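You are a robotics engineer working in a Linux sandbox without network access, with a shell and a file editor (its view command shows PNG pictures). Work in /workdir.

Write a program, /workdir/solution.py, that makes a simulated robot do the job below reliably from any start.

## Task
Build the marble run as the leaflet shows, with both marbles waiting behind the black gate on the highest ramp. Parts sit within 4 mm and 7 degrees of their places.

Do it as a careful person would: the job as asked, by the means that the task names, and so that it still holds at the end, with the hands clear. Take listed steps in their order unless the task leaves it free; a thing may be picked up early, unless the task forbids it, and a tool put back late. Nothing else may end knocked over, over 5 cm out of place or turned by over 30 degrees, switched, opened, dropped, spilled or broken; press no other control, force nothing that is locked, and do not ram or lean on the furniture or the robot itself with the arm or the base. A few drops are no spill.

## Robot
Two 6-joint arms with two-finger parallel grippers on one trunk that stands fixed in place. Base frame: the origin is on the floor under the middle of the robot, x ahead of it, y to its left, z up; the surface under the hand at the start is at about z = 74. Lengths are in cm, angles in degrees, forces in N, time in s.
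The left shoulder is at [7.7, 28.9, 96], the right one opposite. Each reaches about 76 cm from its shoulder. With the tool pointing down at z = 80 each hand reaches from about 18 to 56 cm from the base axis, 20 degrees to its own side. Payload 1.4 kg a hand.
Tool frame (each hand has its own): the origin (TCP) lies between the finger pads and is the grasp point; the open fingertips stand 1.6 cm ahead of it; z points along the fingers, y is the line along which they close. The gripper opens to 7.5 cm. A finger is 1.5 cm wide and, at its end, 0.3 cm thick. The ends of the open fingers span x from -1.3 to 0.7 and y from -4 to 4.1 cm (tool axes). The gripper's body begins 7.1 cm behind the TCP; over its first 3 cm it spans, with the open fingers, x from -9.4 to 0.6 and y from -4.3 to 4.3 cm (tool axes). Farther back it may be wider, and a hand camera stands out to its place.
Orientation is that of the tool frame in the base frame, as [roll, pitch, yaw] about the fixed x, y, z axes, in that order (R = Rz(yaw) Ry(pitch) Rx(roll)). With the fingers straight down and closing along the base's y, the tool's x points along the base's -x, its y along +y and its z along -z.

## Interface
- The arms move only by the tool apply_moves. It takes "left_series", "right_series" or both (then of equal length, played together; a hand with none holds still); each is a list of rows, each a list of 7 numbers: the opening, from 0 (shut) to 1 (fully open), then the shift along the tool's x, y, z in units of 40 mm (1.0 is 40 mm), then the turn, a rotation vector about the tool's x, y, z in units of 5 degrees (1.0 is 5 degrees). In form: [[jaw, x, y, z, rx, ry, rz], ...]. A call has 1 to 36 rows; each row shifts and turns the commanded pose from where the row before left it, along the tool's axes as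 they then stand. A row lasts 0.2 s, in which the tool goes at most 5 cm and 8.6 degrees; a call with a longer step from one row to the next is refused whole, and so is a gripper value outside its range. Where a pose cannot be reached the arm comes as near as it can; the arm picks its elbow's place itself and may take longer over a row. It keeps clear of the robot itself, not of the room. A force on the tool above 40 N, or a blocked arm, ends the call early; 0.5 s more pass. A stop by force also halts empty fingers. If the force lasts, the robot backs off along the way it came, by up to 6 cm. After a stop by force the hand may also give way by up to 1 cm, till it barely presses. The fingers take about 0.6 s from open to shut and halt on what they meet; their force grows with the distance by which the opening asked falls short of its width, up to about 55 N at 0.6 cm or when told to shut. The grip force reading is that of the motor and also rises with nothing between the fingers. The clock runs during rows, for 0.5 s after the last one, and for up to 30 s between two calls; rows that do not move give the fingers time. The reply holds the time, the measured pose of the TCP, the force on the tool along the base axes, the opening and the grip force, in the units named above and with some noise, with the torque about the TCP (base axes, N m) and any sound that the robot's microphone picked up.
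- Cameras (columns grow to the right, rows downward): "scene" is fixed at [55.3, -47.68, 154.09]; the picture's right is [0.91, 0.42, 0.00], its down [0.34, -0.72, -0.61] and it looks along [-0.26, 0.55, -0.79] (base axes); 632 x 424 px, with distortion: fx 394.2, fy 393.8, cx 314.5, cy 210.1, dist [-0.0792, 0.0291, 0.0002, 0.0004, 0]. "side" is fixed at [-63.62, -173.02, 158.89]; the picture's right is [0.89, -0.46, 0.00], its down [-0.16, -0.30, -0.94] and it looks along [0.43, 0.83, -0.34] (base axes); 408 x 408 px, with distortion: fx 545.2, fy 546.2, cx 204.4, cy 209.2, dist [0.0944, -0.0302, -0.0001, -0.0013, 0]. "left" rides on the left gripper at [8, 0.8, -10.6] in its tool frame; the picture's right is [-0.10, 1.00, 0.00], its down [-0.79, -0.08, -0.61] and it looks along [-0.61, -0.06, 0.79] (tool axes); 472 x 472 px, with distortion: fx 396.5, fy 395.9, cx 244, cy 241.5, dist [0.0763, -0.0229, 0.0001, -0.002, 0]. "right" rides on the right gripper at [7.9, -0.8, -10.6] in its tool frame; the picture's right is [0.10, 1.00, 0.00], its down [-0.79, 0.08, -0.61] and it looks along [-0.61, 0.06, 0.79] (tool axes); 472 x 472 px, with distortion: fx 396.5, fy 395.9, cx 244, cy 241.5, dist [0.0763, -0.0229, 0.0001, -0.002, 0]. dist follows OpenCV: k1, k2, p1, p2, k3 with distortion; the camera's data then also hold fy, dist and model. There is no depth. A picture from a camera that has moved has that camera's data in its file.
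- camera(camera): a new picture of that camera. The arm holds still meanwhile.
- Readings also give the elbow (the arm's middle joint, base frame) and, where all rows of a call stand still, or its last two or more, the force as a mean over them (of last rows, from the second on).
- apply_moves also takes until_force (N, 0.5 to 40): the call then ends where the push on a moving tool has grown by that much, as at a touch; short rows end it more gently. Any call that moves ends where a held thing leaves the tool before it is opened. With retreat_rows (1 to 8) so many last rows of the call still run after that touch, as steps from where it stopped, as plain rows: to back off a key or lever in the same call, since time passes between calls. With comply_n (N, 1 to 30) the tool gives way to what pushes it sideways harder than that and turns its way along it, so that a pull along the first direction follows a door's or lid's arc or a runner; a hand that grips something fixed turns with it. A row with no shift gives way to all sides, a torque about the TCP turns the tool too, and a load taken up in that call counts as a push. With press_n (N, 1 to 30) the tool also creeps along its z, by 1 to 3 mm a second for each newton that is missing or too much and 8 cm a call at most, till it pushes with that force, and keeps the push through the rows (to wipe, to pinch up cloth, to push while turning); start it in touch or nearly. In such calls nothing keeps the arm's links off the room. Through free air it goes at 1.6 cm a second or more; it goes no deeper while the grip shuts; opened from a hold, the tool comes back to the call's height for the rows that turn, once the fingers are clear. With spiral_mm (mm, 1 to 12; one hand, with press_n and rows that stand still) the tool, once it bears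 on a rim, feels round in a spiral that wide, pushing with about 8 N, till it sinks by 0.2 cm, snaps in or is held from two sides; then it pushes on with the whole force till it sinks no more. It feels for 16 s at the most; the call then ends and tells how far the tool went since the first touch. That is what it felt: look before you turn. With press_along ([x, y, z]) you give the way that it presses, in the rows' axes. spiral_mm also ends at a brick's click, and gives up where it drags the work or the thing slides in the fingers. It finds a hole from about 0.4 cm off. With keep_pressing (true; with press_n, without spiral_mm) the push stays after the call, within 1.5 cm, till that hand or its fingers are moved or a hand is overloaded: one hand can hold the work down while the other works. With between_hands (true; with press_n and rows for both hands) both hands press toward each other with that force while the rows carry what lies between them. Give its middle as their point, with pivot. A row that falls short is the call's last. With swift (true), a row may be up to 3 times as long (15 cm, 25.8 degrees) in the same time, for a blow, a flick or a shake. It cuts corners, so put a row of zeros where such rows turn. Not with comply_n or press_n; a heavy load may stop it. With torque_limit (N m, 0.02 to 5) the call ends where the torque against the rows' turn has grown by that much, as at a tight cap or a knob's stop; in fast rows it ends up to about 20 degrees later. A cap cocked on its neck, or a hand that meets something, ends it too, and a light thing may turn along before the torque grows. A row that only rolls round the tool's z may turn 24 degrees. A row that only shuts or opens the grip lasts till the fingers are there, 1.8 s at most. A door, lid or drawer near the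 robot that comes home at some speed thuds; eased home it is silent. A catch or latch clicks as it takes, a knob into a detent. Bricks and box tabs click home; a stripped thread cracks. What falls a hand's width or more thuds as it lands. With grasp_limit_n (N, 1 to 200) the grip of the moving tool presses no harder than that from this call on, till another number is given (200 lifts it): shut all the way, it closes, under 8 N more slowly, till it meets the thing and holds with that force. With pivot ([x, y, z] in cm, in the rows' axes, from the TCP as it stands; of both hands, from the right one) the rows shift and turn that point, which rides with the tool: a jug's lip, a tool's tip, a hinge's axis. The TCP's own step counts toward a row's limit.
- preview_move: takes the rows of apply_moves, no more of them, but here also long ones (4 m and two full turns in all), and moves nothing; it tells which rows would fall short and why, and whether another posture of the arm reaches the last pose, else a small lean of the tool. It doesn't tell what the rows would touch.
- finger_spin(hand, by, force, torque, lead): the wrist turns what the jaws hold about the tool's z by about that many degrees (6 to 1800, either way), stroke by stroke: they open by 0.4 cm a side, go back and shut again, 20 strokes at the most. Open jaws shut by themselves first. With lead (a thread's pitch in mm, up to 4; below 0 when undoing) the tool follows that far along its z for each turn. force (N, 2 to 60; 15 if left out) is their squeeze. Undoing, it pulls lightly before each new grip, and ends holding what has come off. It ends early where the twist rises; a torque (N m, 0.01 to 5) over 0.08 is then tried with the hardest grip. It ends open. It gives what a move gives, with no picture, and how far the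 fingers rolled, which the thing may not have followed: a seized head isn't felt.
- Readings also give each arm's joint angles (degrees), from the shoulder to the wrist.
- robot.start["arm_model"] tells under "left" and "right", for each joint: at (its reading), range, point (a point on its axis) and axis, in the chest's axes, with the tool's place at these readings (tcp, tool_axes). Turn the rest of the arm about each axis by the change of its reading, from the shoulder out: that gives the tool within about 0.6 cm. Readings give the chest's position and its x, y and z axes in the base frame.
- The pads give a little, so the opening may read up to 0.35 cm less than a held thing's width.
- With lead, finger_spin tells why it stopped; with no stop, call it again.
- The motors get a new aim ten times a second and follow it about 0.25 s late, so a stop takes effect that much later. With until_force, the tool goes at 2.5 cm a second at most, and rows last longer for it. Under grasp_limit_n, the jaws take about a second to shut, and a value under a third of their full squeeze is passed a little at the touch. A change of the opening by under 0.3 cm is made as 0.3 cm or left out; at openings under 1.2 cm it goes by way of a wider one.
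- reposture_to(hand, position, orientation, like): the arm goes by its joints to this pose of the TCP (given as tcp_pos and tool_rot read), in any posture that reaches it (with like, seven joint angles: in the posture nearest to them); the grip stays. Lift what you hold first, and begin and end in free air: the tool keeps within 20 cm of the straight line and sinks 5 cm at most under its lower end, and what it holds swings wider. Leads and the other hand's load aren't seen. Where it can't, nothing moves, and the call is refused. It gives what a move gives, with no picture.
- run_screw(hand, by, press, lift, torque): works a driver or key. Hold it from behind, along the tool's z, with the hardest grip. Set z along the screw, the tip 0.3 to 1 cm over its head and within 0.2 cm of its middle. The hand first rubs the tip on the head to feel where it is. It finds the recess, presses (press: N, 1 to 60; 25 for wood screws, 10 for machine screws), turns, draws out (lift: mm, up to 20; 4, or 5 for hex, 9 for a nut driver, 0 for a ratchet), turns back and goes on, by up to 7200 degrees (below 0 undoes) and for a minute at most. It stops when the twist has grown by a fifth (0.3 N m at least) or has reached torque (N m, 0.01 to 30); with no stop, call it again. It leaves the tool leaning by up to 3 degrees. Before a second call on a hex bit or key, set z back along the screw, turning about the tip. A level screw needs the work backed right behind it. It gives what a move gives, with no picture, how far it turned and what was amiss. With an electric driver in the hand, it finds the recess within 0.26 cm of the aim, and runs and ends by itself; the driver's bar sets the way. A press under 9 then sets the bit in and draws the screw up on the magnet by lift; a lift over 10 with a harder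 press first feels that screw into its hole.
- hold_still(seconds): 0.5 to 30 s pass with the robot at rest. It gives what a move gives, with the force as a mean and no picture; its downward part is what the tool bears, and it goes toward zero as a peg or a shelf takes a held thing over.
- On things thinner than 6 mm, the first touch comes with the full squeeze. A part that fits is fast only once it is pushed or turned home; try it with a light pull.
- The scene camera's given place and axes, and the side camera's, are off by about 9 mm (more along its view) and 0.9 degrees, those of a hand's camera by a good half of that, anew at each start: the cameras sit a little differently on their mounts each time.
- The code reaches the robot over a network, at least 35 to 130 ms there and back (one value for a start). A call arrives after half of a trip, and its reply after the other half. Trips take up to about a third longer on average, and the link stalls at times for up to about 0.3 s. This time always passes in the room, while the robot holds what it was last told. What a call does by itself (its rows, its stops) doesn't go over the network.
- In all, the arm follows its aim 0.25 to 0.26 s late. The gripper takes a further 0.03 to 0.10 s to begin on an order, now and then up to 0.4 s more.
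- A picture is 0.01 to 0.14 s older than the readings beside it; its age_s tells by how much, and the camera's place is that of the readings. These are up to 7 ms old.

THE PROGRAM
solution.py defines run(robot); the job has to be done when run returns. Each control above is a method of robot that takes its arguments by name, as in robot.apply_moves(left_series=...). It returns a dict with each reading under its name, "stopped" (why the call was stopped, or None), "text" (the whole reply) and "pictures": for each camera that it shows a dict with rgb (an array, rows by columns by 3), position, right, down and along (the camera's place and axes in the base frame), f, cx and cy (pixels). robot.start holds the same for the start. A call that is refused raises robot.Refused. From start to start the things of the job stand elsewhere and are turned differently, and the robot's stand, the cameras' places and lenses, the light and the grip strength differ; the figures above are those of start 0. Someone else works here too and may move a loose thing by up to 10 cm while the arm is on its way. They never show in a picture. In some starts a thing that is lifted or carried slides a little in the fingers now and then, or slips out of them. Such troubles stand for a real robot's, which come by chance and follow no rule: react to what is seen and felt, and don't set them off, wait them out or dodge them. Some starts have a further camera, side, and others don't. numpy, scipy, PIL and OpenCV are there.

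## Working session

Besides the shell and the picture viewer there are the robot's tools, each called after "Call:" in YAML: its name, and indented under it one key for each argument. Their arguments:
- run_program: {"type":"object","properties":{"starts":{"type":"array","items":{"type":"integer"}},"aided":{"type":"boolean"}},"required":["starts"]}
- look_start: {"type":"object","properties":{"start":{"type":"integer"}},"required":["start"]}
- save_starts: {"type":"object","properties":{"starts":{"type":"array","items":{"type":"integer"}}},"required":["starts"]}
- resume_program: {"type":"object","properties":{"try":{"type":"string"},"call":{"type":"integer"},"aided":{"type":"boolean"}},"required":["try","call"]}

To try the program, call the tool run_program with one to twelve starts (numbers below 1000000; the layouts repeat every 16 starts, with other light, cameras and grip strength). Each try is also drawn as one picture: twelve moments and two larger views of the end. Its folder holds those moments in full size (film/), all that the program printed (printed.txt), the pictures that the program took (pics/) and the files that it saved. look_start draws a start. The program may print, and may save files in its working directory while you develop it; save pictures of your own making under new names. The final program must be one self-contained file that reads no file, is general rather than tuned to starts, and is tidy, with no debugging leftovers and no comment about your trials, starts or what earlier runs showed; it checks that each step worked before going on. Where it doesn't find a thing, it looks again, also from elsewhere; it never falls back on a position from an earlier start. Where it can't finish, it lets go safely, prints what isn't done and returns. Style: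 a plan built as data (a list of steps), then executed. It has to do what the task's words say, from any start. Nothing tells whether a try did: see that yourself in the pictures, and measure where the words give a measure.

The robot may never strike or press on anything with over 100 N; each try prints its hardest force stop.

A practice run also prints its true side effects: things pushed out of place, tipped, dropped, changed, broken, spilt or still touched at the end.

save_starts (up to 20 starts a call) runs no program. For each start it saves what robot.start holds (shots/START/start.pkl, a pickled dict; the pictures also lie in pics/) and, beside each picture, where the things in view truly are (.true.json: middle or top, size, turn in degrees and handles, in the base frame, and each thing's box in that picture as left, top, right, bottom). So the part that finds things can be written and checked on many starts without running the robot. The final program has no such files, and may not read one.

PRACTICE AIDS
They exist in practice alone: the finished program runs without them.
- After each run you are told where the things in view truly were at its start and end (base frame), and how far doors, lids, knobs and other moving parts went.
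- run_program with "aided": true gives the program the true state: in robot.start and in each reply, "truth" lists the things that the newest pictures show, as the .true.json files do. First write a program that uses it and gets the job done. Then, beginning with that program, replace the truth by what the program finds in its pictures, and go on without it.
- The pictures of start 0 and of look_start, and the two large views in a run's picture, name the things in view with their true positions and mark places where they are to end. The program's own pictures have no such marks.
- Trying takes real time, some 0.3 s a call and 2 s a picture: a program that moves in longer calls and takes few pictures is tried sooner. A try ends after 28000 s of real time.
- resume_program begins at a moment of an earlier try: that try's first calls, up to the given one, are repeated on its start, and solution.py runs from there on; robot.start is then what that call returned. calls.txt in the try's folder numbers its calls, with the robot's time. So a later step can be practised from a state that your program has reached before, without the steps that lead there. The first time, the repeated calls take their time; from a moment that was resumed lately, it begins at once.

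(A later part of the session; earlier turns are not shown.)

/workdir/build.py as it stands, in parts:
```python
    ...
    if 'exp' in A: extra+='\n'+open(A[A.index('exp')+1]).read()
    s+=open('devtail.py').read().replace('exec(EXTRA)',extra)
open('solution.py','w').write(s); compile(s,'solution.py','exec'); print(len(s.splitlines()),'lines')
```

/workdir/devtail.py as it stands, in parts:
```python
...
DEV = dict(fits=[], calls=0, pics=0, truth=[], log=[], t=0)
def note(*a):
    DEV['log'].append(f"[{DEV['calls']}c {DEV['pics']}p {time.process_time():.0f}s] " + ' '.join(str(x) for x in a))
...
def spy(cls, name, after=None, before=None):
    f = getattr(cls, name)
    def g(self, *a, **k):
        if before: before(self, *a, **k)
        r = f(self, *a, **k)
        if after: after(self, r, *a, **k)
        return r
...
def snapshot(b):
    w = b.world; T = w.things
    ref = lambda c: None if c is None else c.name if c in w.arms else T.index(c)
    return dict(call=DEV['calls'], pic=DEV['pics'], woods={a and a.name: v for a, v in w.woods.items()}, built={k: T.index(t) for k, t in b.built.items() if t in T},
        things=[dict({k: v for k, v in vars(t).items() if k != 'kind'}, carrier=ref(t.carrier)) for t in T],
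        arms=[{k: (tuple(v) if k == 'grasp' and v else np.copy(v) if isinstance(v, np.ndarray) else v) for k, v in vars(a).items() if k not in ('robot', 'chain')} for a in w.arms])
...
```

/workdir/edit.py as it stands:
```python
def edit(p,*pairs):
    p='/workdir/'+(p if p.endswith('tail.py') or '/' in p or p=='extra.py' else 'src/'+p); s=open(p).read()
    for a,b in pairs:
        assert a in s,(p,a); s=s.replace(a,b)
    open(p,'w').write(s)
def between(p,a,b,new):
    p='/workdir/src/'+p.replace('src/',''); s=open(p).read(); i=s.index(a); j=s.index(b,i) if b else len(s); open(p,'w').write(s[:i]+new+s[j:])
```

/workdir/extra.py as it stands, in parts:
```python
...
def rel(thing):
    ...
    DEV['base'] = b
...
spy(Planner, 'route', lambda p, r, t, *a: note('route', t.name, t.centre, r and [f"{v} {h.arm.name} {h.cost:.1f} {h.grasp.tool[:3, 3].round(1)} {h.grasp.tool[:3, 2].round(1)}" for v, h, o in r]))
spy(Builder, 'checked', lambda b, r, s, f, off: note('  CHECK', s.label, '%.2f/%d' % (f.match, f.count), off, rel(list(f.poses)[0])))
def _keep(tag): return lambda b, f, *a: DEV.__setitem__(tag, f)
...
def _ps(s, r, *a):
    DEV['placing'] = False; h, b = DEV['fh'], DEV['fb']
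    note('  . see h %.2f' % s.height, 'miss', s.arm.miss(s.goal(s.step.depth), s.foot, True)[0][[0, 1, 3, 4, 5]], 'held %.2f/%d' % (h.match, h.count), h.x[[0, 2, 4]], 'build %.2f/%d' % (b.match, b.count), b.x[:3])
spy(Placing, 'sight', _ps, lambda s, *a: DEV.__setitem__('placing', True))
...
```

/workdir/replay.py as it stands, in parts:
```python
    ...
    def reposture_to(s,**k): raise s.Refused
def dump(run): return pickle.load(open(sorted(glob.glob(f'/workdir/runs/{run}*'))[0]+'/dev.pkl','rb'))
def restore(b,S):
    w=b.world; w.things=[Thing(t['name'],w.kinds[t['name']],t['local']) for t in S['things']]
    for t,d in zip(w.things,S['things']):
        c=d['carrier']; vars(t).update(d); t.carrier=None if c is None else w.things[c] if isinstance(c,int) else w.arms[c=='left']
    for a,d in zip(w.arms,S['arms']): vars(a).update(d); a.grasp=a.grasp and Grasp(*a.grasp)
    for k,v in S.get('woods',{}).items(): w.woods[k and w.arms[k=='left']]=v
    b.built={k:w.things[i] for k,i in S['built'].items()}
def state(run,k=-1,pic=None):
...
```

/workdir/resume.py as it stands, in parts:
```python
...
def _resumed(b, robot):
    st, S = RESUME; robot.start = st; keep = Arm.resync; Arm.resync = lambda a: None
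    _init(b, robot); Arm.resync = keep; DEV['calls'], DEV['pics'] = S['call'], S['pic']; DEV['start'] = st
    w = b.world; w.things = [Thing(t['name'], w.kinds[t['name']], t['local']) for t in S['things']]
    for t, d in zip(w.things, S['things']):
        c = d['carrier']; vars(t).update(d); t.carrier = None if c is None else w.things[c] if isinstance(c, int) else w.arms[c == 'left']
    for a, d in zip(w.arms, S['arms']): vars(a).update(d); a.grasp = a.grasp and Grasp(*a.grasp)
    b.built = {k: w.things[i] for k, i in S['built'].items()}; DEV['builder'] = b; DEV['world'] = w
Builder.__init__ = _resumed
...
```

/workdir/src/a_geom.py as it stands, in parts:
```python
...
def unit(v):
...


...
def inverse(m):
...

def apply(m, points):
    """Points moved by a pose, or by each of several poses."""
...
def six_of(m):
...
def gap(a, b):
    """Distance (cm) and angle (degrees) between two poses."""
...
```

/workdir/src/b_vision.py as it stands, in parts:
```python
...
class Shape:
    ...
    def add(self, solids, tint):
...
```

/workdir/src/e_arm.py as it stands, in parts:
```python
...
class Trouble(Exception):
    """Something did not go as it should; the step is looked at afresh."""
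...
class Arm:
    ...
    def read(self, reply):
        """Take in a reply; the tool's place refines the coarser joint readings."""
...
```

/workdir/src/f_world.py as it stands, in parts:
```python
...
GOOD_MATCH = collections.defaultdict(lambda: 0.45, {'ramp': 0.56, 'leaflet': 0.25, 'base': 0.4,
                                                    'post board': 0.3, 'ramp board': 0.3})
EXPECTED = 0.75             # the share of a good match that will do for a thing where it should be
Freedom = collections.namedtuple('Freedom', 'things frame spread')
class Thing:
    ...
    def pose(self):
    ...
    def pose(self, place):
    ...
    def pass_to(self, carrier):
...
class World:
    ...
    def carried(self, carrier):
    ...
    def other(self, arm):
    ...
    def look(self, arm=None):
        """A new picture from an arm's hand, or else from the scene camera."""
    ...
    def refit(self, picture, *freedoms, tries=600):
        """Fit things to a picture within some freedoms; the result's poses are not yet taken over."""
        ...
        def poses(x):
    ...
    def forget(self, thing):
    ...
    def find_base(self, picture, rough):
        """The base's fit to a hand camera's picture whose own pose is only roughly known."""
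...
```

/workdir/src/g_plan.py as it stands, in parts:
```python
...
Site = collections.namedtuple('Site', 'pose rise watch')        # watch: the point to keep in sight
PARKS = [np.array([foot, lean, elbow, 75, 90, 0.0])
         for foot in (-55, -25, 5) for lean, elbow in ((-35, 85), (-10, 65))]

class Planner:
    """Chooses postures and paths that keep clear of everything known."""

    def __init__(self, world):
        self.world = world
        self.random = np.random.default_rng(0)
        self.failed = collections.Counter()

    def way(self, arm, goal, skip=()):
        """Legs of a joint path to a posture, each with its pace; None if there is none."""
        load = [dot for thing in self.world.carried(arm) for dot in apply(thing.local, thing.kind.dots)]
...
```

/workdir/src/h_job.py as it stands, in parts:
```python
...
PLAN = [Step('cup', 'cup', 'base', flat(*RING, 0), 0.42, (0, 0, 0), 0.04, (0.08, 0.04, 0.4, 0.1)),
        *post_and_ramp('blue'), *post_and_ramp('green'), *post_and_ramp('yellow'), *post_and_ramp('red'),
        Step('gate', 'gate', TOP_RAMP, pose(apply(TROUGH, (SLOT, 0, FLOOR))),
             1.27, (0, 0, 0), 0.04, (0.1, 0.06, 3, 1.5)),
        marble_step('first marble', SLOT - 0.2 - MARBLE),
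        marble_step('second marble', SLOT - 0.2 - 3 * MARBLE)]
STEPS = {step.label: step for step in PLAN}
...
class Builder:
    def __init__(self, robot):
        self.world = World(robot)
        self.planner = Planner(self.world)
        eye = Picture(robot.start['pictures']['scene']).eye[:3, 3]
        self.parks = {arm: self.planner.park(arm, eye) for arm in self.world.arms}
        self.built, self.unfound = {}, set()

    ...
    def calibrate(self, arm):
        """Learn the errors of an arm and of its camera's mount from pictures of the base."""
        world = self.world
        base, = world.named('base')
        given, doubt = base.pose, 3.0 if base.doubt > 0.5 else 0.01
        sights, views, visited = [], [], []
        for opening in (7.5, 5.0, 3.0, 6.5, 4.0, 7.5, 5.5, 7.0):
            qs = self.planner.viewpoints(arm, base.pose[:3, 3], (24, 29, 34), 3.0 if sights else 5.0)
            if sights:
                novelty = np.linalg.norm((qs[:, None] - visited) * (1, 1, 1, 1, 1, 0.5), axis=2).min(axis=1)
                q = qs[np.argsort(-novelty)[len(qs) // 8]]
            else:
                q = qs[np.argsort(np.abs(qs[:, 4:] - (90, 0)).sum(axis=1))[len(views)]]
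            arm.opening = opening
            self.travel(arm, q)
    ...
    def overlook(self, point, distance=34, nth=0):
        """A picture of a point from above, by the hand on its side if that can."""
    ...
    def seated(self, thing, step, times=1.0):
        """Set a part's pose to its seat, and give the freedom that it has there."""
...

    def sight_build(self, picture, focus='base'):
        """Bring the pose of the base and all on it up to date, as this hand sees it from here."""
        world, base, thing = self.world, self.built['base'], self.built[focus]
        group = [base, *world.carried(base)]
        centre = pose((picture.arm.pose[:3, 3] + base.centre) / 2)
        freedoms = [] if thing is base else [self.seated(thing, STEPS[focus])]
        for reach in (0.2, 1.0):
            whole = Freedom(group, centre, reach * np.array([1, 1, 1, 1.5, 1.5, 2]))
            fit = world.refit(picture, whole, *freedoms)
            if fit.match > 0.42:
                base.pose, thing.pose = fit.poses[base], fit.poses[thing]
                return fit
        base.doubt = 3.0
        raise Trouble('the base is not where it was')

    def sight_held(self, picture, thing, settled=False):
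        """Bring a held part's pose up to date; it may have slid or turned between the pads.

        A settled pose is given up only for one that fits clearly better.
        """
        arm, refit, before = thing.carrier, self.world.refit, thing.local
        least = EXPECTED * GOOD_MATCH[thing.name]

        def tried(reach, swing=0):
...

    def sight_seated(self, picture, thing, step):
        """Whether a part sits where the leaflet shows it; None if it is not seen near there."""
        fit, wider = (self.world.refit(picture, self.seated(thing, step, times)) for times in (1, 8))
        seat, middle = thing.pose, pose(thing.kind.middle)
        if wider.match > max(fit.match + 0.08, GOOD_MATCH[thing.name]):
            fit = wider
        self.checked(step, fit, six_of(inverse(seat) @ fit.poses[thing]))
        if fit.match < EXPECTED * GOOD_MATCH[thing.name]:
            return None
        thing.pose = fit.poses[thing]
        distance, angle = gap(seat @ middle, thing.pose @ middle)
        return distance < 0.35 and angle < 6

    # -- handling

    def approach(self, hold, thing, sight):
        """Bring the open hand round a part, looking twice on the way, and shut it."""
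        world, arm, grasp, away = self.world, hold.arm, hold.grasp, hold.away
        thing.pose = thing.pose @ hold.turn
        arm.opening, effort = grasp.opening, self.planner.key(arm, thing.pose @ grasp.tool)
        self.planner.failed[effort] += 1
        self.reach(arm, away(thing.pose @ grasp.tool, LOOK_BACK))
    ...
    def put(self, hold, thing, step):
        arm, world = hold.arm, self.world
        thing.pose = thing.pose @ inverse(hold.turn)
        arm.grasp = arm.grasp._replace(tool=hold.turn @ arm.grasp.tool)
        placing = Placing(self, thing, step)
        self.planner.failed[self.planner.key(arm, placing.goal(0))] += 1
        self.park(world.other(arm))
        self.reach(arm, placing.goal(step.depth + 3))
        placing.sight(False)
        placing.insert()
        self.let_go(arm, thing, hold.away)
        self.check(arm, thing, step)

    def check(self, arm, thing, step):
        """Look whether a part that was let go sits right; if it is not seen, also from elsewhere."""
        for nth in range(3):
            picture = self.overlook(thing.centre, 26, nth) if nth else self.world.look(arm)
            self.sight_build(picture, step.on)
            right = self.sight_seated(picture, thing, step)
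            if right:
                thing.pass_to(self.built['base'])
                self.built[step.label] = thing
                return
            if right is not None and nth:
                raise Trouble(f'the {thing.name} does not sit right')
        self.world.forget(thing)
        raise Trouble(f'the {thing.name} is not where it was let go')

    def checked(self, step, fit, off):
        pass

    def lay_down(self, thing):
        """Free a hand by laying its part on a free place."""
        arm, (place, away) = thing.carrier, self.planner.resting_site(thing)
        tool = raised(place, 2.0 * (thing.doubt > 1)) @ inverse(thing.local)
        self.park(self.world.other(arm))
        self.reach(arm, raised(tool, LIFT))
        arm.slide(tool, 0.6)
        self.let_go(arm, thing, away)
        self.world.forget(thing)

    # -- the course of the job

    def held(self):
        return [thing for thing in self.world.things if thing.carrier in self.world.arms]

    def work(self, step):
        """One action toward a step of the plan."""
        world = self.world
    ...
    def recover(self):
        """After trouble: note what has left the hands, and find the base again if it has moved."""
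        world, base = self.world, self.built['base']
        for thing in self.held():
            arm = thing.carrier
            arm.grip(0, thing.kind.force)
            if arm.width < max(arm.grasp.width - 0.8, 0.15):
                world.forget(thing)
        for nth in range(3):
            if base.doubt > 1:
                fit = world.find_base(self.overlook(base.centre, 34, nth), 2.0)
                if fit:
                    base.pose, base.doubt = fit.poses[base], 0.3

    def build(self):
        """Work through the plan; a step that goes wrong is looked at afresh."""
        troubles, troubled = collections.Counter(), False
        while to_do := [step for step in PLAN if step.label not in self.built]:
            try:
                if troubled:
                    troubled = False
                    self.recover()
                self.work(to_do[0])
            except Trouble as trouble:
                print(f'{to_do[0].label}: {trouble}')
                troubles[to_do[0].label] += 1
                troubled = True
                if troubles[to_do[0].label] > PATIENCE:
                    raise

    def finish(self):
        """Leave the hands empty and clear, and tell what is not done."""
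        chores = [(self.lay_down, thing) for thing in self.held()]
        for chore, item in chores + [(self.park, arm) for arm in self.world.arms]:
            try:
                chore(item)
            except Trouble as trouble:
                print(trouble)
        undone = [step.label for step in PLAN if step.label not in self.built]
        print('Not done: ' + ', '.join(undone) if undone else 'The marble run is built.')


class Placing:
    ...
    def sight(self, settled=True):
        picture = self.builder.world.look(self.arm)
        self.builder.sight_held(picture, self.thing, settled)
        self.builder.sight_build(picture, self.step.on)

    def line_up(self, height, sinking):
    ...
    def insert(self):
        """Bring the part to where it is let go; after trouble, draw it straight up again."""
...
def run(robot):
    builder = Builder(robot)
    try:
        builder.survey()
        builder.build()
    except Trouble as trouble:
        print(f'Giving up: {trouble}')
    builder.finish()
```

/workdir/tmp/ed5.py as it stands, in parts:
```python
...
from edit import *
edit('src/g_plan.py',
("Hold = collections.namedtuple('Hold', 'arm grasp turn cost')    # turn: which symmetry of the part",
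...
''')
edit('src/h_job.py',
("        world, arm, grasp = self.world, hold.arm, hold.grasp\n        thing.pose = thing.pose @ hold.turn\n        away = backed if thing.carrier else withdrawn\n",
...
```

```bash
cd /workdir && python3 - <<'E'
import sys; sys.path.insert(0,'/workdir')
from edit import *
between('g_plan.py','PARKS = [','\n\nclass Planner',"""PARKS = [np.array([*angles, 75, 90, 0.0]) for angles in (
    (-50, -45, 92), (-30, -35, 85), (5, -35, 85), (-15, -10, 65), (5, -10, 65))]
""")
between('h_job.py','    def sight_build(','    def sight_held(','''    def sight_build(self, picture, focus='base'):
        """Bring the pose of the base and all on it up to date, as this hand sees it from here."""
        world, base, thing = self.world, self.built['base'], self.built[focus]
        group = [base, *world.carried(base)]
        centre = pose((picture.arm.pose[:3, 3] + base.centre) / 2)
        freedoms = [] if thing is base else [self.seated(thing, STEPS[focus])]
        for reach in (0.2, 1.0):
            whole = Freedom(group, centre, reach * np.array([1, 1, 1, 1.5, 1.5, 2]))
            fit = world.refit(picture, whole, *freedoms)
            if fit.count < 30:
                return None
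            if fit.match > 0.42:
                base.pose, thing.pose = fit.poses[base], fit.poses[thing]
                return fit
        base.doubt = 3.0
        raise Trouble('the base is not where it was')

''')
between('h_job.py','    def sight_seated(','    # -- handling','''    def verdict(self, picture, step):
        """How a picture shows a built part: 'right', 'askew' with its pose, 'gone' or 'hidden'."""
        thing = self.built[step.label]
        if not self.sight_build(picture, step.on):
            return 'hidden', None
        fit, wider = (self.world.refit(picture, self.seated(thing, step, times)) for times in (1, 8))
        if wider.match > max(fit.match + 0.08, GOOD_MATCH[thing.name]):
            fit = wider
        if fit.count < 20 or fit.share < 0.2:
            return 'hidden', None
        if fit.match < EXPECTED * GOOD_MATCH[thing.name]:
            return 'gone' if fit.share > 0.45 else 'hidden', None
        place, ray = fit.poses[thing], unit(thing.centre - picture.eye[:3, 3])
        off = apply(place, thing.kind.middle) - thing.centre
        off -= 0.65 * (off @ ray) * ray             # distance is what a camera judges worst
        near = np.linalg.norm(off) < max(0.35, 3.5 * step.wobble[0]) and gap(thing.pose, place)[1] < 6.5
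        return 'right' if near else 'askew', place

''')
between('h_job.py','        self.check(arm, thing, step)','    def lay_down(','''        thing.pass_to(self.built['base'])
        self.built[step.label] = thing
        if self.verdict(world.look(arm), step)[0] == 'right':
            self.checked.add(step.label)

    def check(self, step):
        """Look from several sides whether a built part sits right; other parts in sight count too."""
        thing, verdicts, place = self.built[step.label], collections.Counter(), None
        for nth in range(4):
            picture = self.overlook(thing.centre, 28, nth)
            verdict, seen = self.verdict(picture, step) if picture else ('hidden', None)
            verdicts[verdict] += 1
            place = place if seen is None else seen
            if verdict == 'right' or verdicts['askew'] > 1:
                break
        if not verdicts['right'] and verdicts['askew'] + verdicts['gone'] > 1:
            del self.built[step.label]
            thing.pass_to(None)
            if place is None:
                self.world.forget(thing)
            else:
                thing.pose = place
            raise Trouble(f'the {thing.name} does not sit as the leaflet shows')
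        self.checked.add(step.label)
        self.checked.update(other.label for other in PLAN if picture and other.label not in self.checked
                            and other.label in self.built and self.verdict(picture, other)[0] == 'right')

''')
edit('src/h_job.py',("self.built, self.unfound = {}, set()","self.built, self.checked, self.unfound = {}, set(), set()"),
("""        world = self.world
        for thing in self.held():
            if thing.name != step.part""","""        world = self.world
        if step.label in self.built:
            return self.check(step)
        for thing in self.held():
            if thing.name != step.part"""),
("while to_do := [step for step in PLAN if step.label not in self.built]:","while to_do := [step for step in PLAN if step.label not in self.checked]:"),
("        undone = [step.label for step in PLAN if step.label not in self.built]","        undone = [step.label for step in PLAN if step.label not in self.checked]"),
("        builder.build()\n","        builder.build()\n        builder.checked -= {step.label for step in PLAN if 'post' not in step.part}     # a last look\n        builder.build()\n"),
("        self.builder.sight_build(picture, self.step.on)\n","        return self.builder.sight_build(picture, self.step.on)\n"),
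("""                fit = world.find_base(self.overlook(base.centre, 34, nth), 2.0)
""","""                picture = self.overlook(base.centre, 34, nth)
                fit = picture and world.find_base(picture, 2.0)
"""))
s=open('extra.py').read().split('\n'); s=[l for l in s if "'checked'" not in l]
s.append("""def _vd(b, r, p, s):
    F_ = DEV['shots'][p.n]['fits']; t = b.built[s.label]
    note('  CHECK', s.label, r[0], *['%.2f/%d/%.1f' % (f['match'], f['count'], f['share']) for f in F_[-3:]], '' if r[1] is None else six_of(inverse(t.pose) @ r[1]), rel(t))
spy(Builder, 'verdict', _vd)
spy(World, 'learn_colours', lambda w, r, p, b: note('  . wood', np.median(w.woods[p.arm], axis=0)))""")
open('extra.py','w').write('\n'.join(s).replace("'build %.2f/%d' % (b.match, b.count), b.x[:3])","*(['build %.2f/%d' % (b.match, b.count), b.x[:3]] if b else ['NO BUILD']))")+'\n')
edit('devtail.py',("woods={a and","checked=set(b.checked), woods={a and"))
edit('./replay.py',("    b.built={k:","    b.checked=set(S.get('checked',S['built']))\n    b.built={k:"))
edit('./resume.py',("    b.built = {k:","    b.checked = set(S.get('checked', S['built']))\n    for k, v in S.get('woods', {}).items(): w.woods[k and w.arms[k == 'left']] = v\n    b.built = {k:"))
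E
(python3 tmp/t4.py 0 1 2 3 4 5 6 7 > tmp/o1 & python3 tmp/t4.py 8 9 10 11 12 13 14 15 > tmp/o2; wait; cat tmp/o1 tmp/o2 | python3 -c "
import sys,re
for l in sys.stdin:
    if l.strip(): print(l.split(':')[0], *[x for x in l.split(':')[1].split('|') if 'FAIL' in x or x.count('>')>1 or any(float(c)>2.9 for c in re.findall(r'[LR]([0-9.]+)',x))],sep='|')")
```

```text
start 0 []| ram L2.1>R3.4>R1.6g0.7w3.8 3s | ram L0.8>R5.2>R1.5g1.6w3.8 1s | gat R0.3>L5.2>R5.0>R2.1g1.0w0.4 19s 
start 1 ['marble']| ram L1.2>R4.4>R1.7g1.5w3.8 2s 
start 2 []| ram L1.1>R4.0>R2.8g1.7w3.8 2s 
start 3 ['marble', 'gate', 'ramp']| blu R1.2>L5.0>L1.1g0.2w2.0 3s | ram L0.4>R3.8>R1.9g1.5w3.8 5s | ram FAIL 3s | ram L1.3>R4.4>R3.2g1.7w3.8 2s | gat FAIL 1s | mar L4.2>L2.0g0.0w2.5 1s | mar FAIL 2s 
start 4 []| ram L1.1>R3.5>R0.4g1.3w3.8 3s | ram L0.2>R3.9>L3.8>L2.0g0.3w3.8 3s 
start 5 []| blu R3.6>R2.3g0.3w2.0 4s 
start 6 []| ram L0.8>R5.0>R2.2g1.6w3.8 1s 
start 7 []| ram L2.6>R3.7>L3.6>L1.5g0.2w3.8 3s 
start 8 []
start 9 []| gat R0.3>L5.1>R5.0>R1.4g1.0w0.4 17s 
start 10 []| ram L1.1>R3.9>R2.4g1.6w3.8 3s 
start 11 []| ram L1.0>R4.0>R3.8g1.7w3.8 2s 
start 12 ['blue post', 'ramp']| blu FAIL 4s | ram R0.3>R3.1g1.4w3.8 4s | ram FAIL 2s | mar FAIL 2s 
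start 13 []| ram L0.4>R3.6>R1.4g1.7w3.8 2s 
start 14 ['blue post', 'green post']| blu FAIL 3s | ram L0.8>R3.9>R0.8g1.4w3.8 2s | gre FAIL 3s | ram FAIL 0s 
start 15 []| ram R4.2>R2.4g0.7w3.8 2s | ram L0.7>R4.0>L4.0>L2.7g0.3w3.8 4s 
```

```bash
cd /workdir && ls && wc -l src/* && cat tmp/t4.py
```

```text
ba.py
build.py
cmp.py
dev.py
devtail.py
edit.py
explib.py
explib2.py
extra.py
kin.py
lg
mont.py
pics
replay.py
resume.py
runs
shots
solution.py
src
start0
tmp
view.py
   135 src/a_geom.py
   474 src/b_vision.py
   243 src/c_parts.py
    97 src/d_chain.py
   243 src/e_arm.py
   344 src/f_world.py
   275 src/g_plan.py
   549 src/h_job.py
    11 src/head.py
  2371 total
import sys; sys.path.insert(0,'/workdir')
from dev import *
load('a_geom','b_vision','c_parts','d_chain','e_arm','f_world','g_plan','h_job')
class Fake:
    class Refused(Exception): pass
    def __init__(s,n): s.start=start(n)
    def reposture_to(s,**k): return s.start
NAMES={'marble run base':'base','marble run leaflet':'leaflet','catch cup':'cup','wooden ramp':'ramp','start gate':'gate','glass marble':'marble'}
def world(n):
    b=Builder(Fake(n)); w=b.world; T=truth(n)
    for m in range(n+16,100,16):
        if os.path.exists(f'/workdir/shots/{m}'): T+=[t for t in truth(m) if not any(t['centre']==u['centre'] for u in T)]
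    for t in T:
        name=NAMES.get(t['name'],t['name']); k=w.kinds[name]
        rest=min(k.rests,key=lambda r:abs(tilt_of(r)-t['tilt'])) if name in PARTS else np.eye(4)
        P=flat(0,0,0,t['yaw'])@rest; P[:3,3]+=np.array(t['centre'])-apply(P,k.middle); th=Thing(name,k,P); th.doubt=0.3; w.things.append(th)
    for a in w.arms: a.q=b.parks[a]; a.calibrated=True
    b.built['base']=w.named('base')[0]
    return b
if __name__=='__main__':
  for n in map(int,sys.argv[1:]):
    b=world(n); w=b.world; print('\nstart',n,b.lost(),end=': ')
    for step in PLAN:
        t0=time.time(); things=[t for t in w.named(step.part) if t not in b.built.values()]
        if not things: print('none',step.label,end=''); break
        for thing in sorted(things,key=lambda t:-abs(t.centre[1])):
            seat=b.seat(step); acts=b.planner.route(thing,Site(seat, step.depth + 3, apply(seat, step.foot) + (step.depth + 0.3) * EZ))
            if acts: break
        print(step.part[:3],"FAIL" if not acts else ">".join(f"{h.arm.name[0].upper()}{h.cost:.1f}" for v,h,_ in acts)+f"g{acts[-1][1].grasp.cost:.1f}w{acts[-1][1].grasp.width:.1f}",f"{time.time()-t0:.0f}s",end=" | ",flush=True)
        thing.pose=b.built[step.on].pose@step.seat; thing.pass_to(b.built['base']); b.built[step.label]=thing
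```

```bash
cd /workdir && cat src/g_plan.py
```

```text
# ---------------------------------------------------------------- planning

LOOK_BACK = 7.0             # how far before a grasp the hand stops to look
LIFT = 4.5                  # how far a part is lifted straight up from where it stood
MEETING = ((22, -12, 99), (38, 12, 113))        # where one hand may pass a part to the other
HAND_OVER = 3.0             # what that costs, against grasps that are awkward or tight
# turn: which symmetry of the part is meant; away: the way by which the open hand comes and goes.
Hold = collections.namedtuple('Hold', 'arm grasp turn cost away', defaults=[backed])
Site = collections.namedtuple('Site', 'pose rise watch')        # watch: the point to keep in sight
PARKS = [np.array([*angles, 75, 90, 0.0]) for angles in (
    (-50, -45, 92), (-30, -35, 85), (5, -35, 85), (-15, -10, 65), (5, -10, 65))]


class Planner:
    """Chooses postures and paths that keep clear of everything known."""

    def __init__(self, world):
        self.world = world
        self.random = np.random.default_rng(0)
        self.failed = collections.Counter()

    def way(self, arm, goal, skip=()):
        """Legs of a joint path to a posture, each with its pace; None if there is none."""
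        load = [dot for thing in self.world.carried(arm) for dot in apply(thing.local, thing.kind.dots)]
        margin, opening = 3.0 if arm.calibrated else 5.0, arm.width if load else arm.opening

        def clear(qs):
            return self.world.clearance(arm, qs, opening, skip, load, self.world.other(arm).q)

        ends = np.array([arm.q, goal])
        at_ends, places = clear(ends), arm.tool(ends)[:, :3, 3]

        def leg(a, b):
            path = np.linspace(a, b, int(arm.lengths(np.linspace(a, b, 6)).sum() / 1.5) + 2)
            tcp = arm.tool(path)[:, :3, 3]
            if arm.chain.room(path).min() < min(2, arm.chain.room(ends).min() - 0.1):
                return None
            away = np.linalg.norm(tcp[:, None] - places, axis=2)
            need = np.minimum((np.minimum(at_ends, 0.7 * at_ends) - 0.2 + 0.15 * away).min(axis=1), margin)
            if (clear(path[::4]) < need[::4]).any():
                return None
            gaps = clear(path)
            pace = np.clip(0.6 * ndimage.minimum_filter1d(gaps, 5), 0.9, 3.6)
            return (path, pace[1:]) if (gaps >= need).all() else None

        legs = {}
        for vias in itertools.islice(self.detours(arm, *ends), 120):
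            stops = [tuple(q) for q in (arm.q, *vias, goal)]
            for pair in zip(stops, stops[1:]):
                if pair not in legs:
                    legs[pair] = leg(*pair)
                if legs[pair] is None:
                    break
            else:
                return [legs[pair] for pair in zip(stops, stops[1:])]
        return None

    def detours(self, arm, start, goal):
        """Lists of postures to pass through, the plainest first."""
        def higher(q):
            tool = arm.tool(q)
            straight, room = arm.joints_for(np.array([raised(tool, 6), backed(tool, 6), raised(tool, 13)]))
            return [*straight[room > 3], *(q - np.eye(6)[1] * lift for lift in (12, 25, 40))]

        yield []
        firsts, lasts = higher(start), higher(goal)
        for via in lasts + firsts:
            yield [via]
        yield from sorted(itertools.product(firsts, lasts), key=lambda two: np.abs(two[0] - start).sum()
                          + np.abs(two[1] - goal).sum())
        while True:
            first, last = (vias[self.random.integers(len(vias))] for vias in (firsts, lasts))
            middle = (first + last) / 2 + self.random.normal(size=6) * (20, 15, 15, 15, 20, 25)
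            yield [first, middle - np.eye(6)[1] * 10, last]

    def viewpoints(self, arm, point, distances, margin):
        """Postures from which the hand's camera looks down at a point, the steepest first."""
        eyes = []
        for slope, distance, side, roll in itertools.product(
                (15, 30, 45), distances, range(0, 360, 30), range(-60, 61, 30)):
            axes = turn(EZ * side) @ turn(EY * (180 - slope)) @ turn(EZ * (roll + 90))
            eyes.append(pose(point - distance * axes[:, 2], axes @ turn(-13 * EX)))
        qs, room = arm.joints_for(np.array(eyes) @ inverse(arm.mount))
        qs = qs[(room > 5) & (np.abs(qs[:, 4] - 90) < 45)]
        return qs[self.world.clearance(arm, qs, 7.5) > margin] if len(qs) else qs

    def park(self, arm, eye):
        """The resting posture that hides the least of the table from the scene camera."""
        table = np.array(list(itertools.product(range(20, 66, 5), range(-45, 46, 5), [TABLE + 3])))
        rays = unit(table - eye)

        def hidden(q):
            tool = arm.tool(q)
            to = np.r_[arm.balls(q), apply(tool, [(-3, 0, -8), (-1, 0, -2)])] - eye
            return (((to ** 2).sum(axis=1) - (rays @ to.T) ** 2) < 6 ** 2).any(axis=1).sum()

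        return min(PARKS, key=lambda q: hidden(q) + 0.1 * q[0])

    @staticmethod
    def awkward(arm, qs, room):
        """A cost for postures near a limit, with a bent wrist, or with the camera looking level."""
        tools = arm.tool(qs)
        tilt = np.degrees(np.arccos(np.clip(-tools[..., 2, 2], -1, 1)))
        gaze = (tools @ arm.mount)[..., 2, 2]
        return (np.maximum(9 - room, 0) / 5 + np.abs(qs[..., 4] - 90) / 150 + np.abs(qs[..., 5]) / 500
                + tilt / 100 + 2 * np.maximum(gaze + 0.6, 0))

    def holds(self, arm, thing, grasps, site):
        """The best way, for each grasp, in which an arm can take a part from a site or leave it there."""
        best, (place, rise, watch) = {}, site
        jaws = {(grasp.width, grasp.opening) for grasp in grasps}
        for away, (width, opening) in itertools.product((withdrawn, raised), jaws):
            pairs = [(i, same) for i, grasp in enumerate(grasps) for same in thing.kind.same
                     if grasp.opening == opening and i not in best]
            if not pairs:
                continue
            tools = place @ np.array([same @ grasps[i].tool for i, same in pairs])
            qs, room = arm.joints_for(np.stack([tools, away(tools, 3), away(tools, LOOK_BACK),
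                                                raised(tools, rise / 2), raised(tools, rise)], axis=1))
            room = room.min(axis=1)
            able = np.flatnonzero((room > 2.5) & ((tools[:, 2, 2] < -0.7) | (away is withdrawn)))
            if not len(able):
                continue
            gaps = self.world.clearance(arm, qs[able].reshape(-1, 6), opening, [thing])
            gaps = (gaps.reshape(-1, 5) - (0, 0.1, 0.3, 0.1, 0.2)).min(axis=1)
            for narrow in (width, (width + opening) / 2):
                gaps = np.minimum(gaps, self.world.clearance(arm, qs[able, 0], narrow, [thing]))
            costs = self.awkward(arm, qs[able, 0], room[able]) + 2 * np.maximum(1.2 - gaps, 0)
            costs += 1.5 * self.world.screened((tools[able] @ arm.mount)[:, :3, 3], watch, [thing])
            for k, gap_left, cost in zip(able, gaps, costs):
                i, same = pairs[k]
                cost += self.failed[self.key(arm, tools[k])]
                if gap_left > 0.2 and (i not in best or cost < best[i].cost):
                    best[i] = Hold(arm, grasps[i], same, cost, away)
        return best

    def opening(self, arm, grasp, thing, path):
        """The widest opening that leaves the fingers as much room outside as toward the part."""
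        def room(opening):
            return self.world.clearance(arm, path, opening, [thing], (), self.world.other(arm).q).min()

        least = room(grasp.opening) - 0.05
        for opening in np.minimum(grasp.opening + np.array([2.0, 1.4, 0.8, 0.4]), 7.5):
            if room(opening) > min(least, (opening - grasp.width) / 2 - 0.2):
                return opening
        return grasp.opening

    def resting_site(self, thing):
        """A free place between the fixtures where a held part can be laid down, with the hold."""
        world, arm, kind = self.world, thing.carrier, thing.kind
        grasp, (base,) = arm.grasp._replace(tool=inverse(thing.local)), world.named('base')
        spots = itertools.product(base.centre[0] + np.arange(-3, 13, 5), range(-40, 41, 5))
        for spot in sorted(spots, key=lambda spot: np.linalg.norm(spot - thing.centre[:2])):
            for rest, yaw in itertools.product(kind.rests, range(0, 360, 45)):
                place = flat(*spot, world.ground(np.r_[spot, 0])[1] + 0.3, yaw) @ rest
                level = {world.ground(corner) for corner in apply(place, kind.box.corners)}
                dots = apply(raised(place, 1.5), kind.dots)[None]
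                if (len(level) == 1 and (base, DECK) not in level
                        and world.distances(dots, np.zeros(1), [thing]) > 1.2):
                    hold = self.holds(arm, thing, [grasp], Site(place, LIFT, place[:3, 3])).get(0)
                    if hold:
                        return place @ hold.turn, hold.away
        raise Trouble(f'no place to lay the {thing.name} down')

    @staticmethod
    def key(arm, tool):
        """Grasps that come from about the same side count as one when they fail."""
        return arm.name, *np.rint(tool[:3, :2].ravel() * 1.5), *np.rint(tool[:3, 3] / 8)

    @functools.lru_cache(None)
    def offers(self, arm):
        """Postures in which an arm can hold a part out to the other."""
        tools = np.tile(np.eye(4), (12000, 1, 1))
        tools[:, :3, :3] = Rotation.random(len(tools), self.random).as_matrix()
        tools[:, :3, 3] = self.random.uniform(*MEETING, (len(tools), 3))
        qs, room = arm.joints_for(np.stack([tools, backed(tools, LOOK_BACK)], axis=1))
        return qs[(room.min(axis=1) > 6) & (tools[:, 2, 2] < 0.2), 0][:600]

    @staticmethod
    def backdrop(arm, tools):
        """A cost for tool poses whose camera sees what is held against anything but the table."""
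        eyes = (tools @ arm.mount)[:, :3, 3]
        rays = unit(tools[:, :3, 3] - eyes)
        spots = eyes + rays * (eyes[:, 2:] - TABLE) / np.maximum(-rays[:, 2:], 0.05)
        return ramp_up(np.abs(spots[:, :2] - (47, 0)) - (17, 32), 0, 12).max(axis=1)

    def hand_overs(self, giver, grasp, thing, wanted):
        """Those of the wanted grasps by which the other hand can take over: index, hold, postures."""
        taker, kind = self.world.other(giver), thing.kind
        offers, dark = self.offers(giver), 4 if thing.name == 'gate' else 0.5
        tools, body = giver.tool(offers), hand_shape(grasp.opening, False)
        strain = self.awkward(giver, offers, giver.chain.room(offers)) + dark * self.backdrop(giver, tools)
        for i, same in itertools.product(wanted, kind.same[::len(kind.same) // 40 + 1]):
            second = kind.grasps[i]
            across = inverse(grasp.tool) @ same @ second.tool
            dots, radii = hand_dots(second.opening)
            dots = apply(np.array([across, backed(across, 3), pose((0, 0, 3)) @ across]), dots)
            gap_left = np.inf
            for solid in body.solids[::-1]:
                gap_left = min(gap_left, (solid.distance(dots) - radii).min())
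                if gap_left < 0.4:
                    break
            else:
                takes = tools @ across
                qs, room = taker.joints_for(np.stack([takes, backed(takes, LOOK_BACK)], axis=1))
                room = room.min(axis=1)
                costs = strain + self.awkward(taker, qs[:, 0], room) + 2 * dark * self.backdrop(taker, takes)
                order = [k for k in np.argsort(costs + 99 * (room < 7))[:12] if room[k] > 7]
                costs[order] += [4 * self.failed[self.key(taker, takes[k])] for k in order]
                order.sort(key=lambda k: costs[k])
                if order:
                    eye = (backed(across, 4) @ taker.mount)[:3, 3]
                    beyond = eye + 2 * (apply(inverse(grasp.tool), kind.dots) - eye)
                    cost = (costs[order[0]] / 4 + HAND_OVER + max(1.5 - gap_left, 0)
                            + dark * body.hides(eye, beyond).mean())
                    yield i, Hold(taker, second, same, cost), list(zip(offers[order], qs[order]))

    def meeting(self, first, hold, thing, postures):
        """The first of the giver's postures at which both arms keep clear of all else."""
        clearance, load = self.world.clearance, apply(inverse(first.grasp.tool), thing.kind.dots)
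        for offer, reaches in postures:
            apart = np.linalg.norm(hold.arm.balls(reaches)[:, :, None] - first.arm.balls(offer), axis=3)
            if ((apart - BALL_RADII - BALL_RADII[:, None]).min() > 2
                    and clearance(first.arm, offer[None], first.grasp.opening, [thing], load) > 3
                    and clearance(hold.arm, reaches, hold.grasp.opening, [thing]).min() > 3
                    and clearance(hold.arm, reaches[1:], hold.grasp.opening, [thing], partner=offer) > 1):
                return offer
        return None

    def route(self, thing, seat):
        """The cheapest actions that bring a part to its seat: (verb, hold, the giver's posture)."""
        kind, queue, count = thing.kind, [], itertools.count()
        ends = {arm: self.holds(arm, thing, kind.grasps, seat) for arm in self.world.arms}
        least = {arm: min((end.cost + end.grasp.cost for end in found.values()), default=np.inf)
                 for arm, found in ends.items()}

        def push(estimate, *entry):
            if estimate < np.inf:
                heapq.heappush(queue, (estimate, next(count), *entry))

        def reached(cost, hold, end, actions):
            if end:
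                push(cost + end.cost + end.grasp.cost, 'done', cost, end, [*actions, ('put', end, None)], None)
            push(cost + HAND_OVER + 0.5 + least[self.world.other(hold.arm)], 'once', cost, hold, actions, None)
            if len(actions) < 2:
                push(cost + 2 * HAND_OVER + 3 + least[hold.arm], 'twice', cost, hold, actions, None)

        if thing.carrier in self.world.arms:
            arm = thing.carrier
            grasp = arm.grasp._replace(tool=inverse(thing.local))
            reached(0, Hold(arm, grasp, None, 0), self.holds(arm, thing, [grasp], seat).get(0), [])
        else:
            for arm in self.world.arms:
                for i, hold in self.holds(arm, thing, kind.grasps, Site(thing.pose, LIFT, thing.centre)).items():
                    reached(hold.cost + 0.5 * hold.grasp.cost, hold, ends[arm].get(i), [('take', hold, None)])
        effort, passed = 0, set()
        while queue and effort < 30000:
            _, _, verb, cost, hold, actions, extra = heapq.heappop(queue)
            other = self.world.other(hold.arm)
            if verb == 'done':
                return actions
            if verb == 'pass':
                first, i, postures = extra
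                offer = None if (hold.arm, i) in passed else self.meeting(first, hold, thing, postures)
                if offer is not None:
                    passed.add((hold.arm, i))
                    reached(cost, hold, ends[hold.arm].get(i), [*actions, ('pass', hold, offer)])
            else:
                wanted = ends[other] if verb == 'once' else range(len(kind.grasps))
                effort += len(wanted)
                for i, second, postures in self.hand_overs(hold.arm, hold.grasp, thing, wanted):
                    end = ends[other].get(i)
                    rest = end.cost + end.grasp.cost if end else HAND_OVER + least[hold.arm]
                    push(cost + second.cost + rest, 'pass', cost + second.cost, second, actions, (hold, i, postures))
        return None
```

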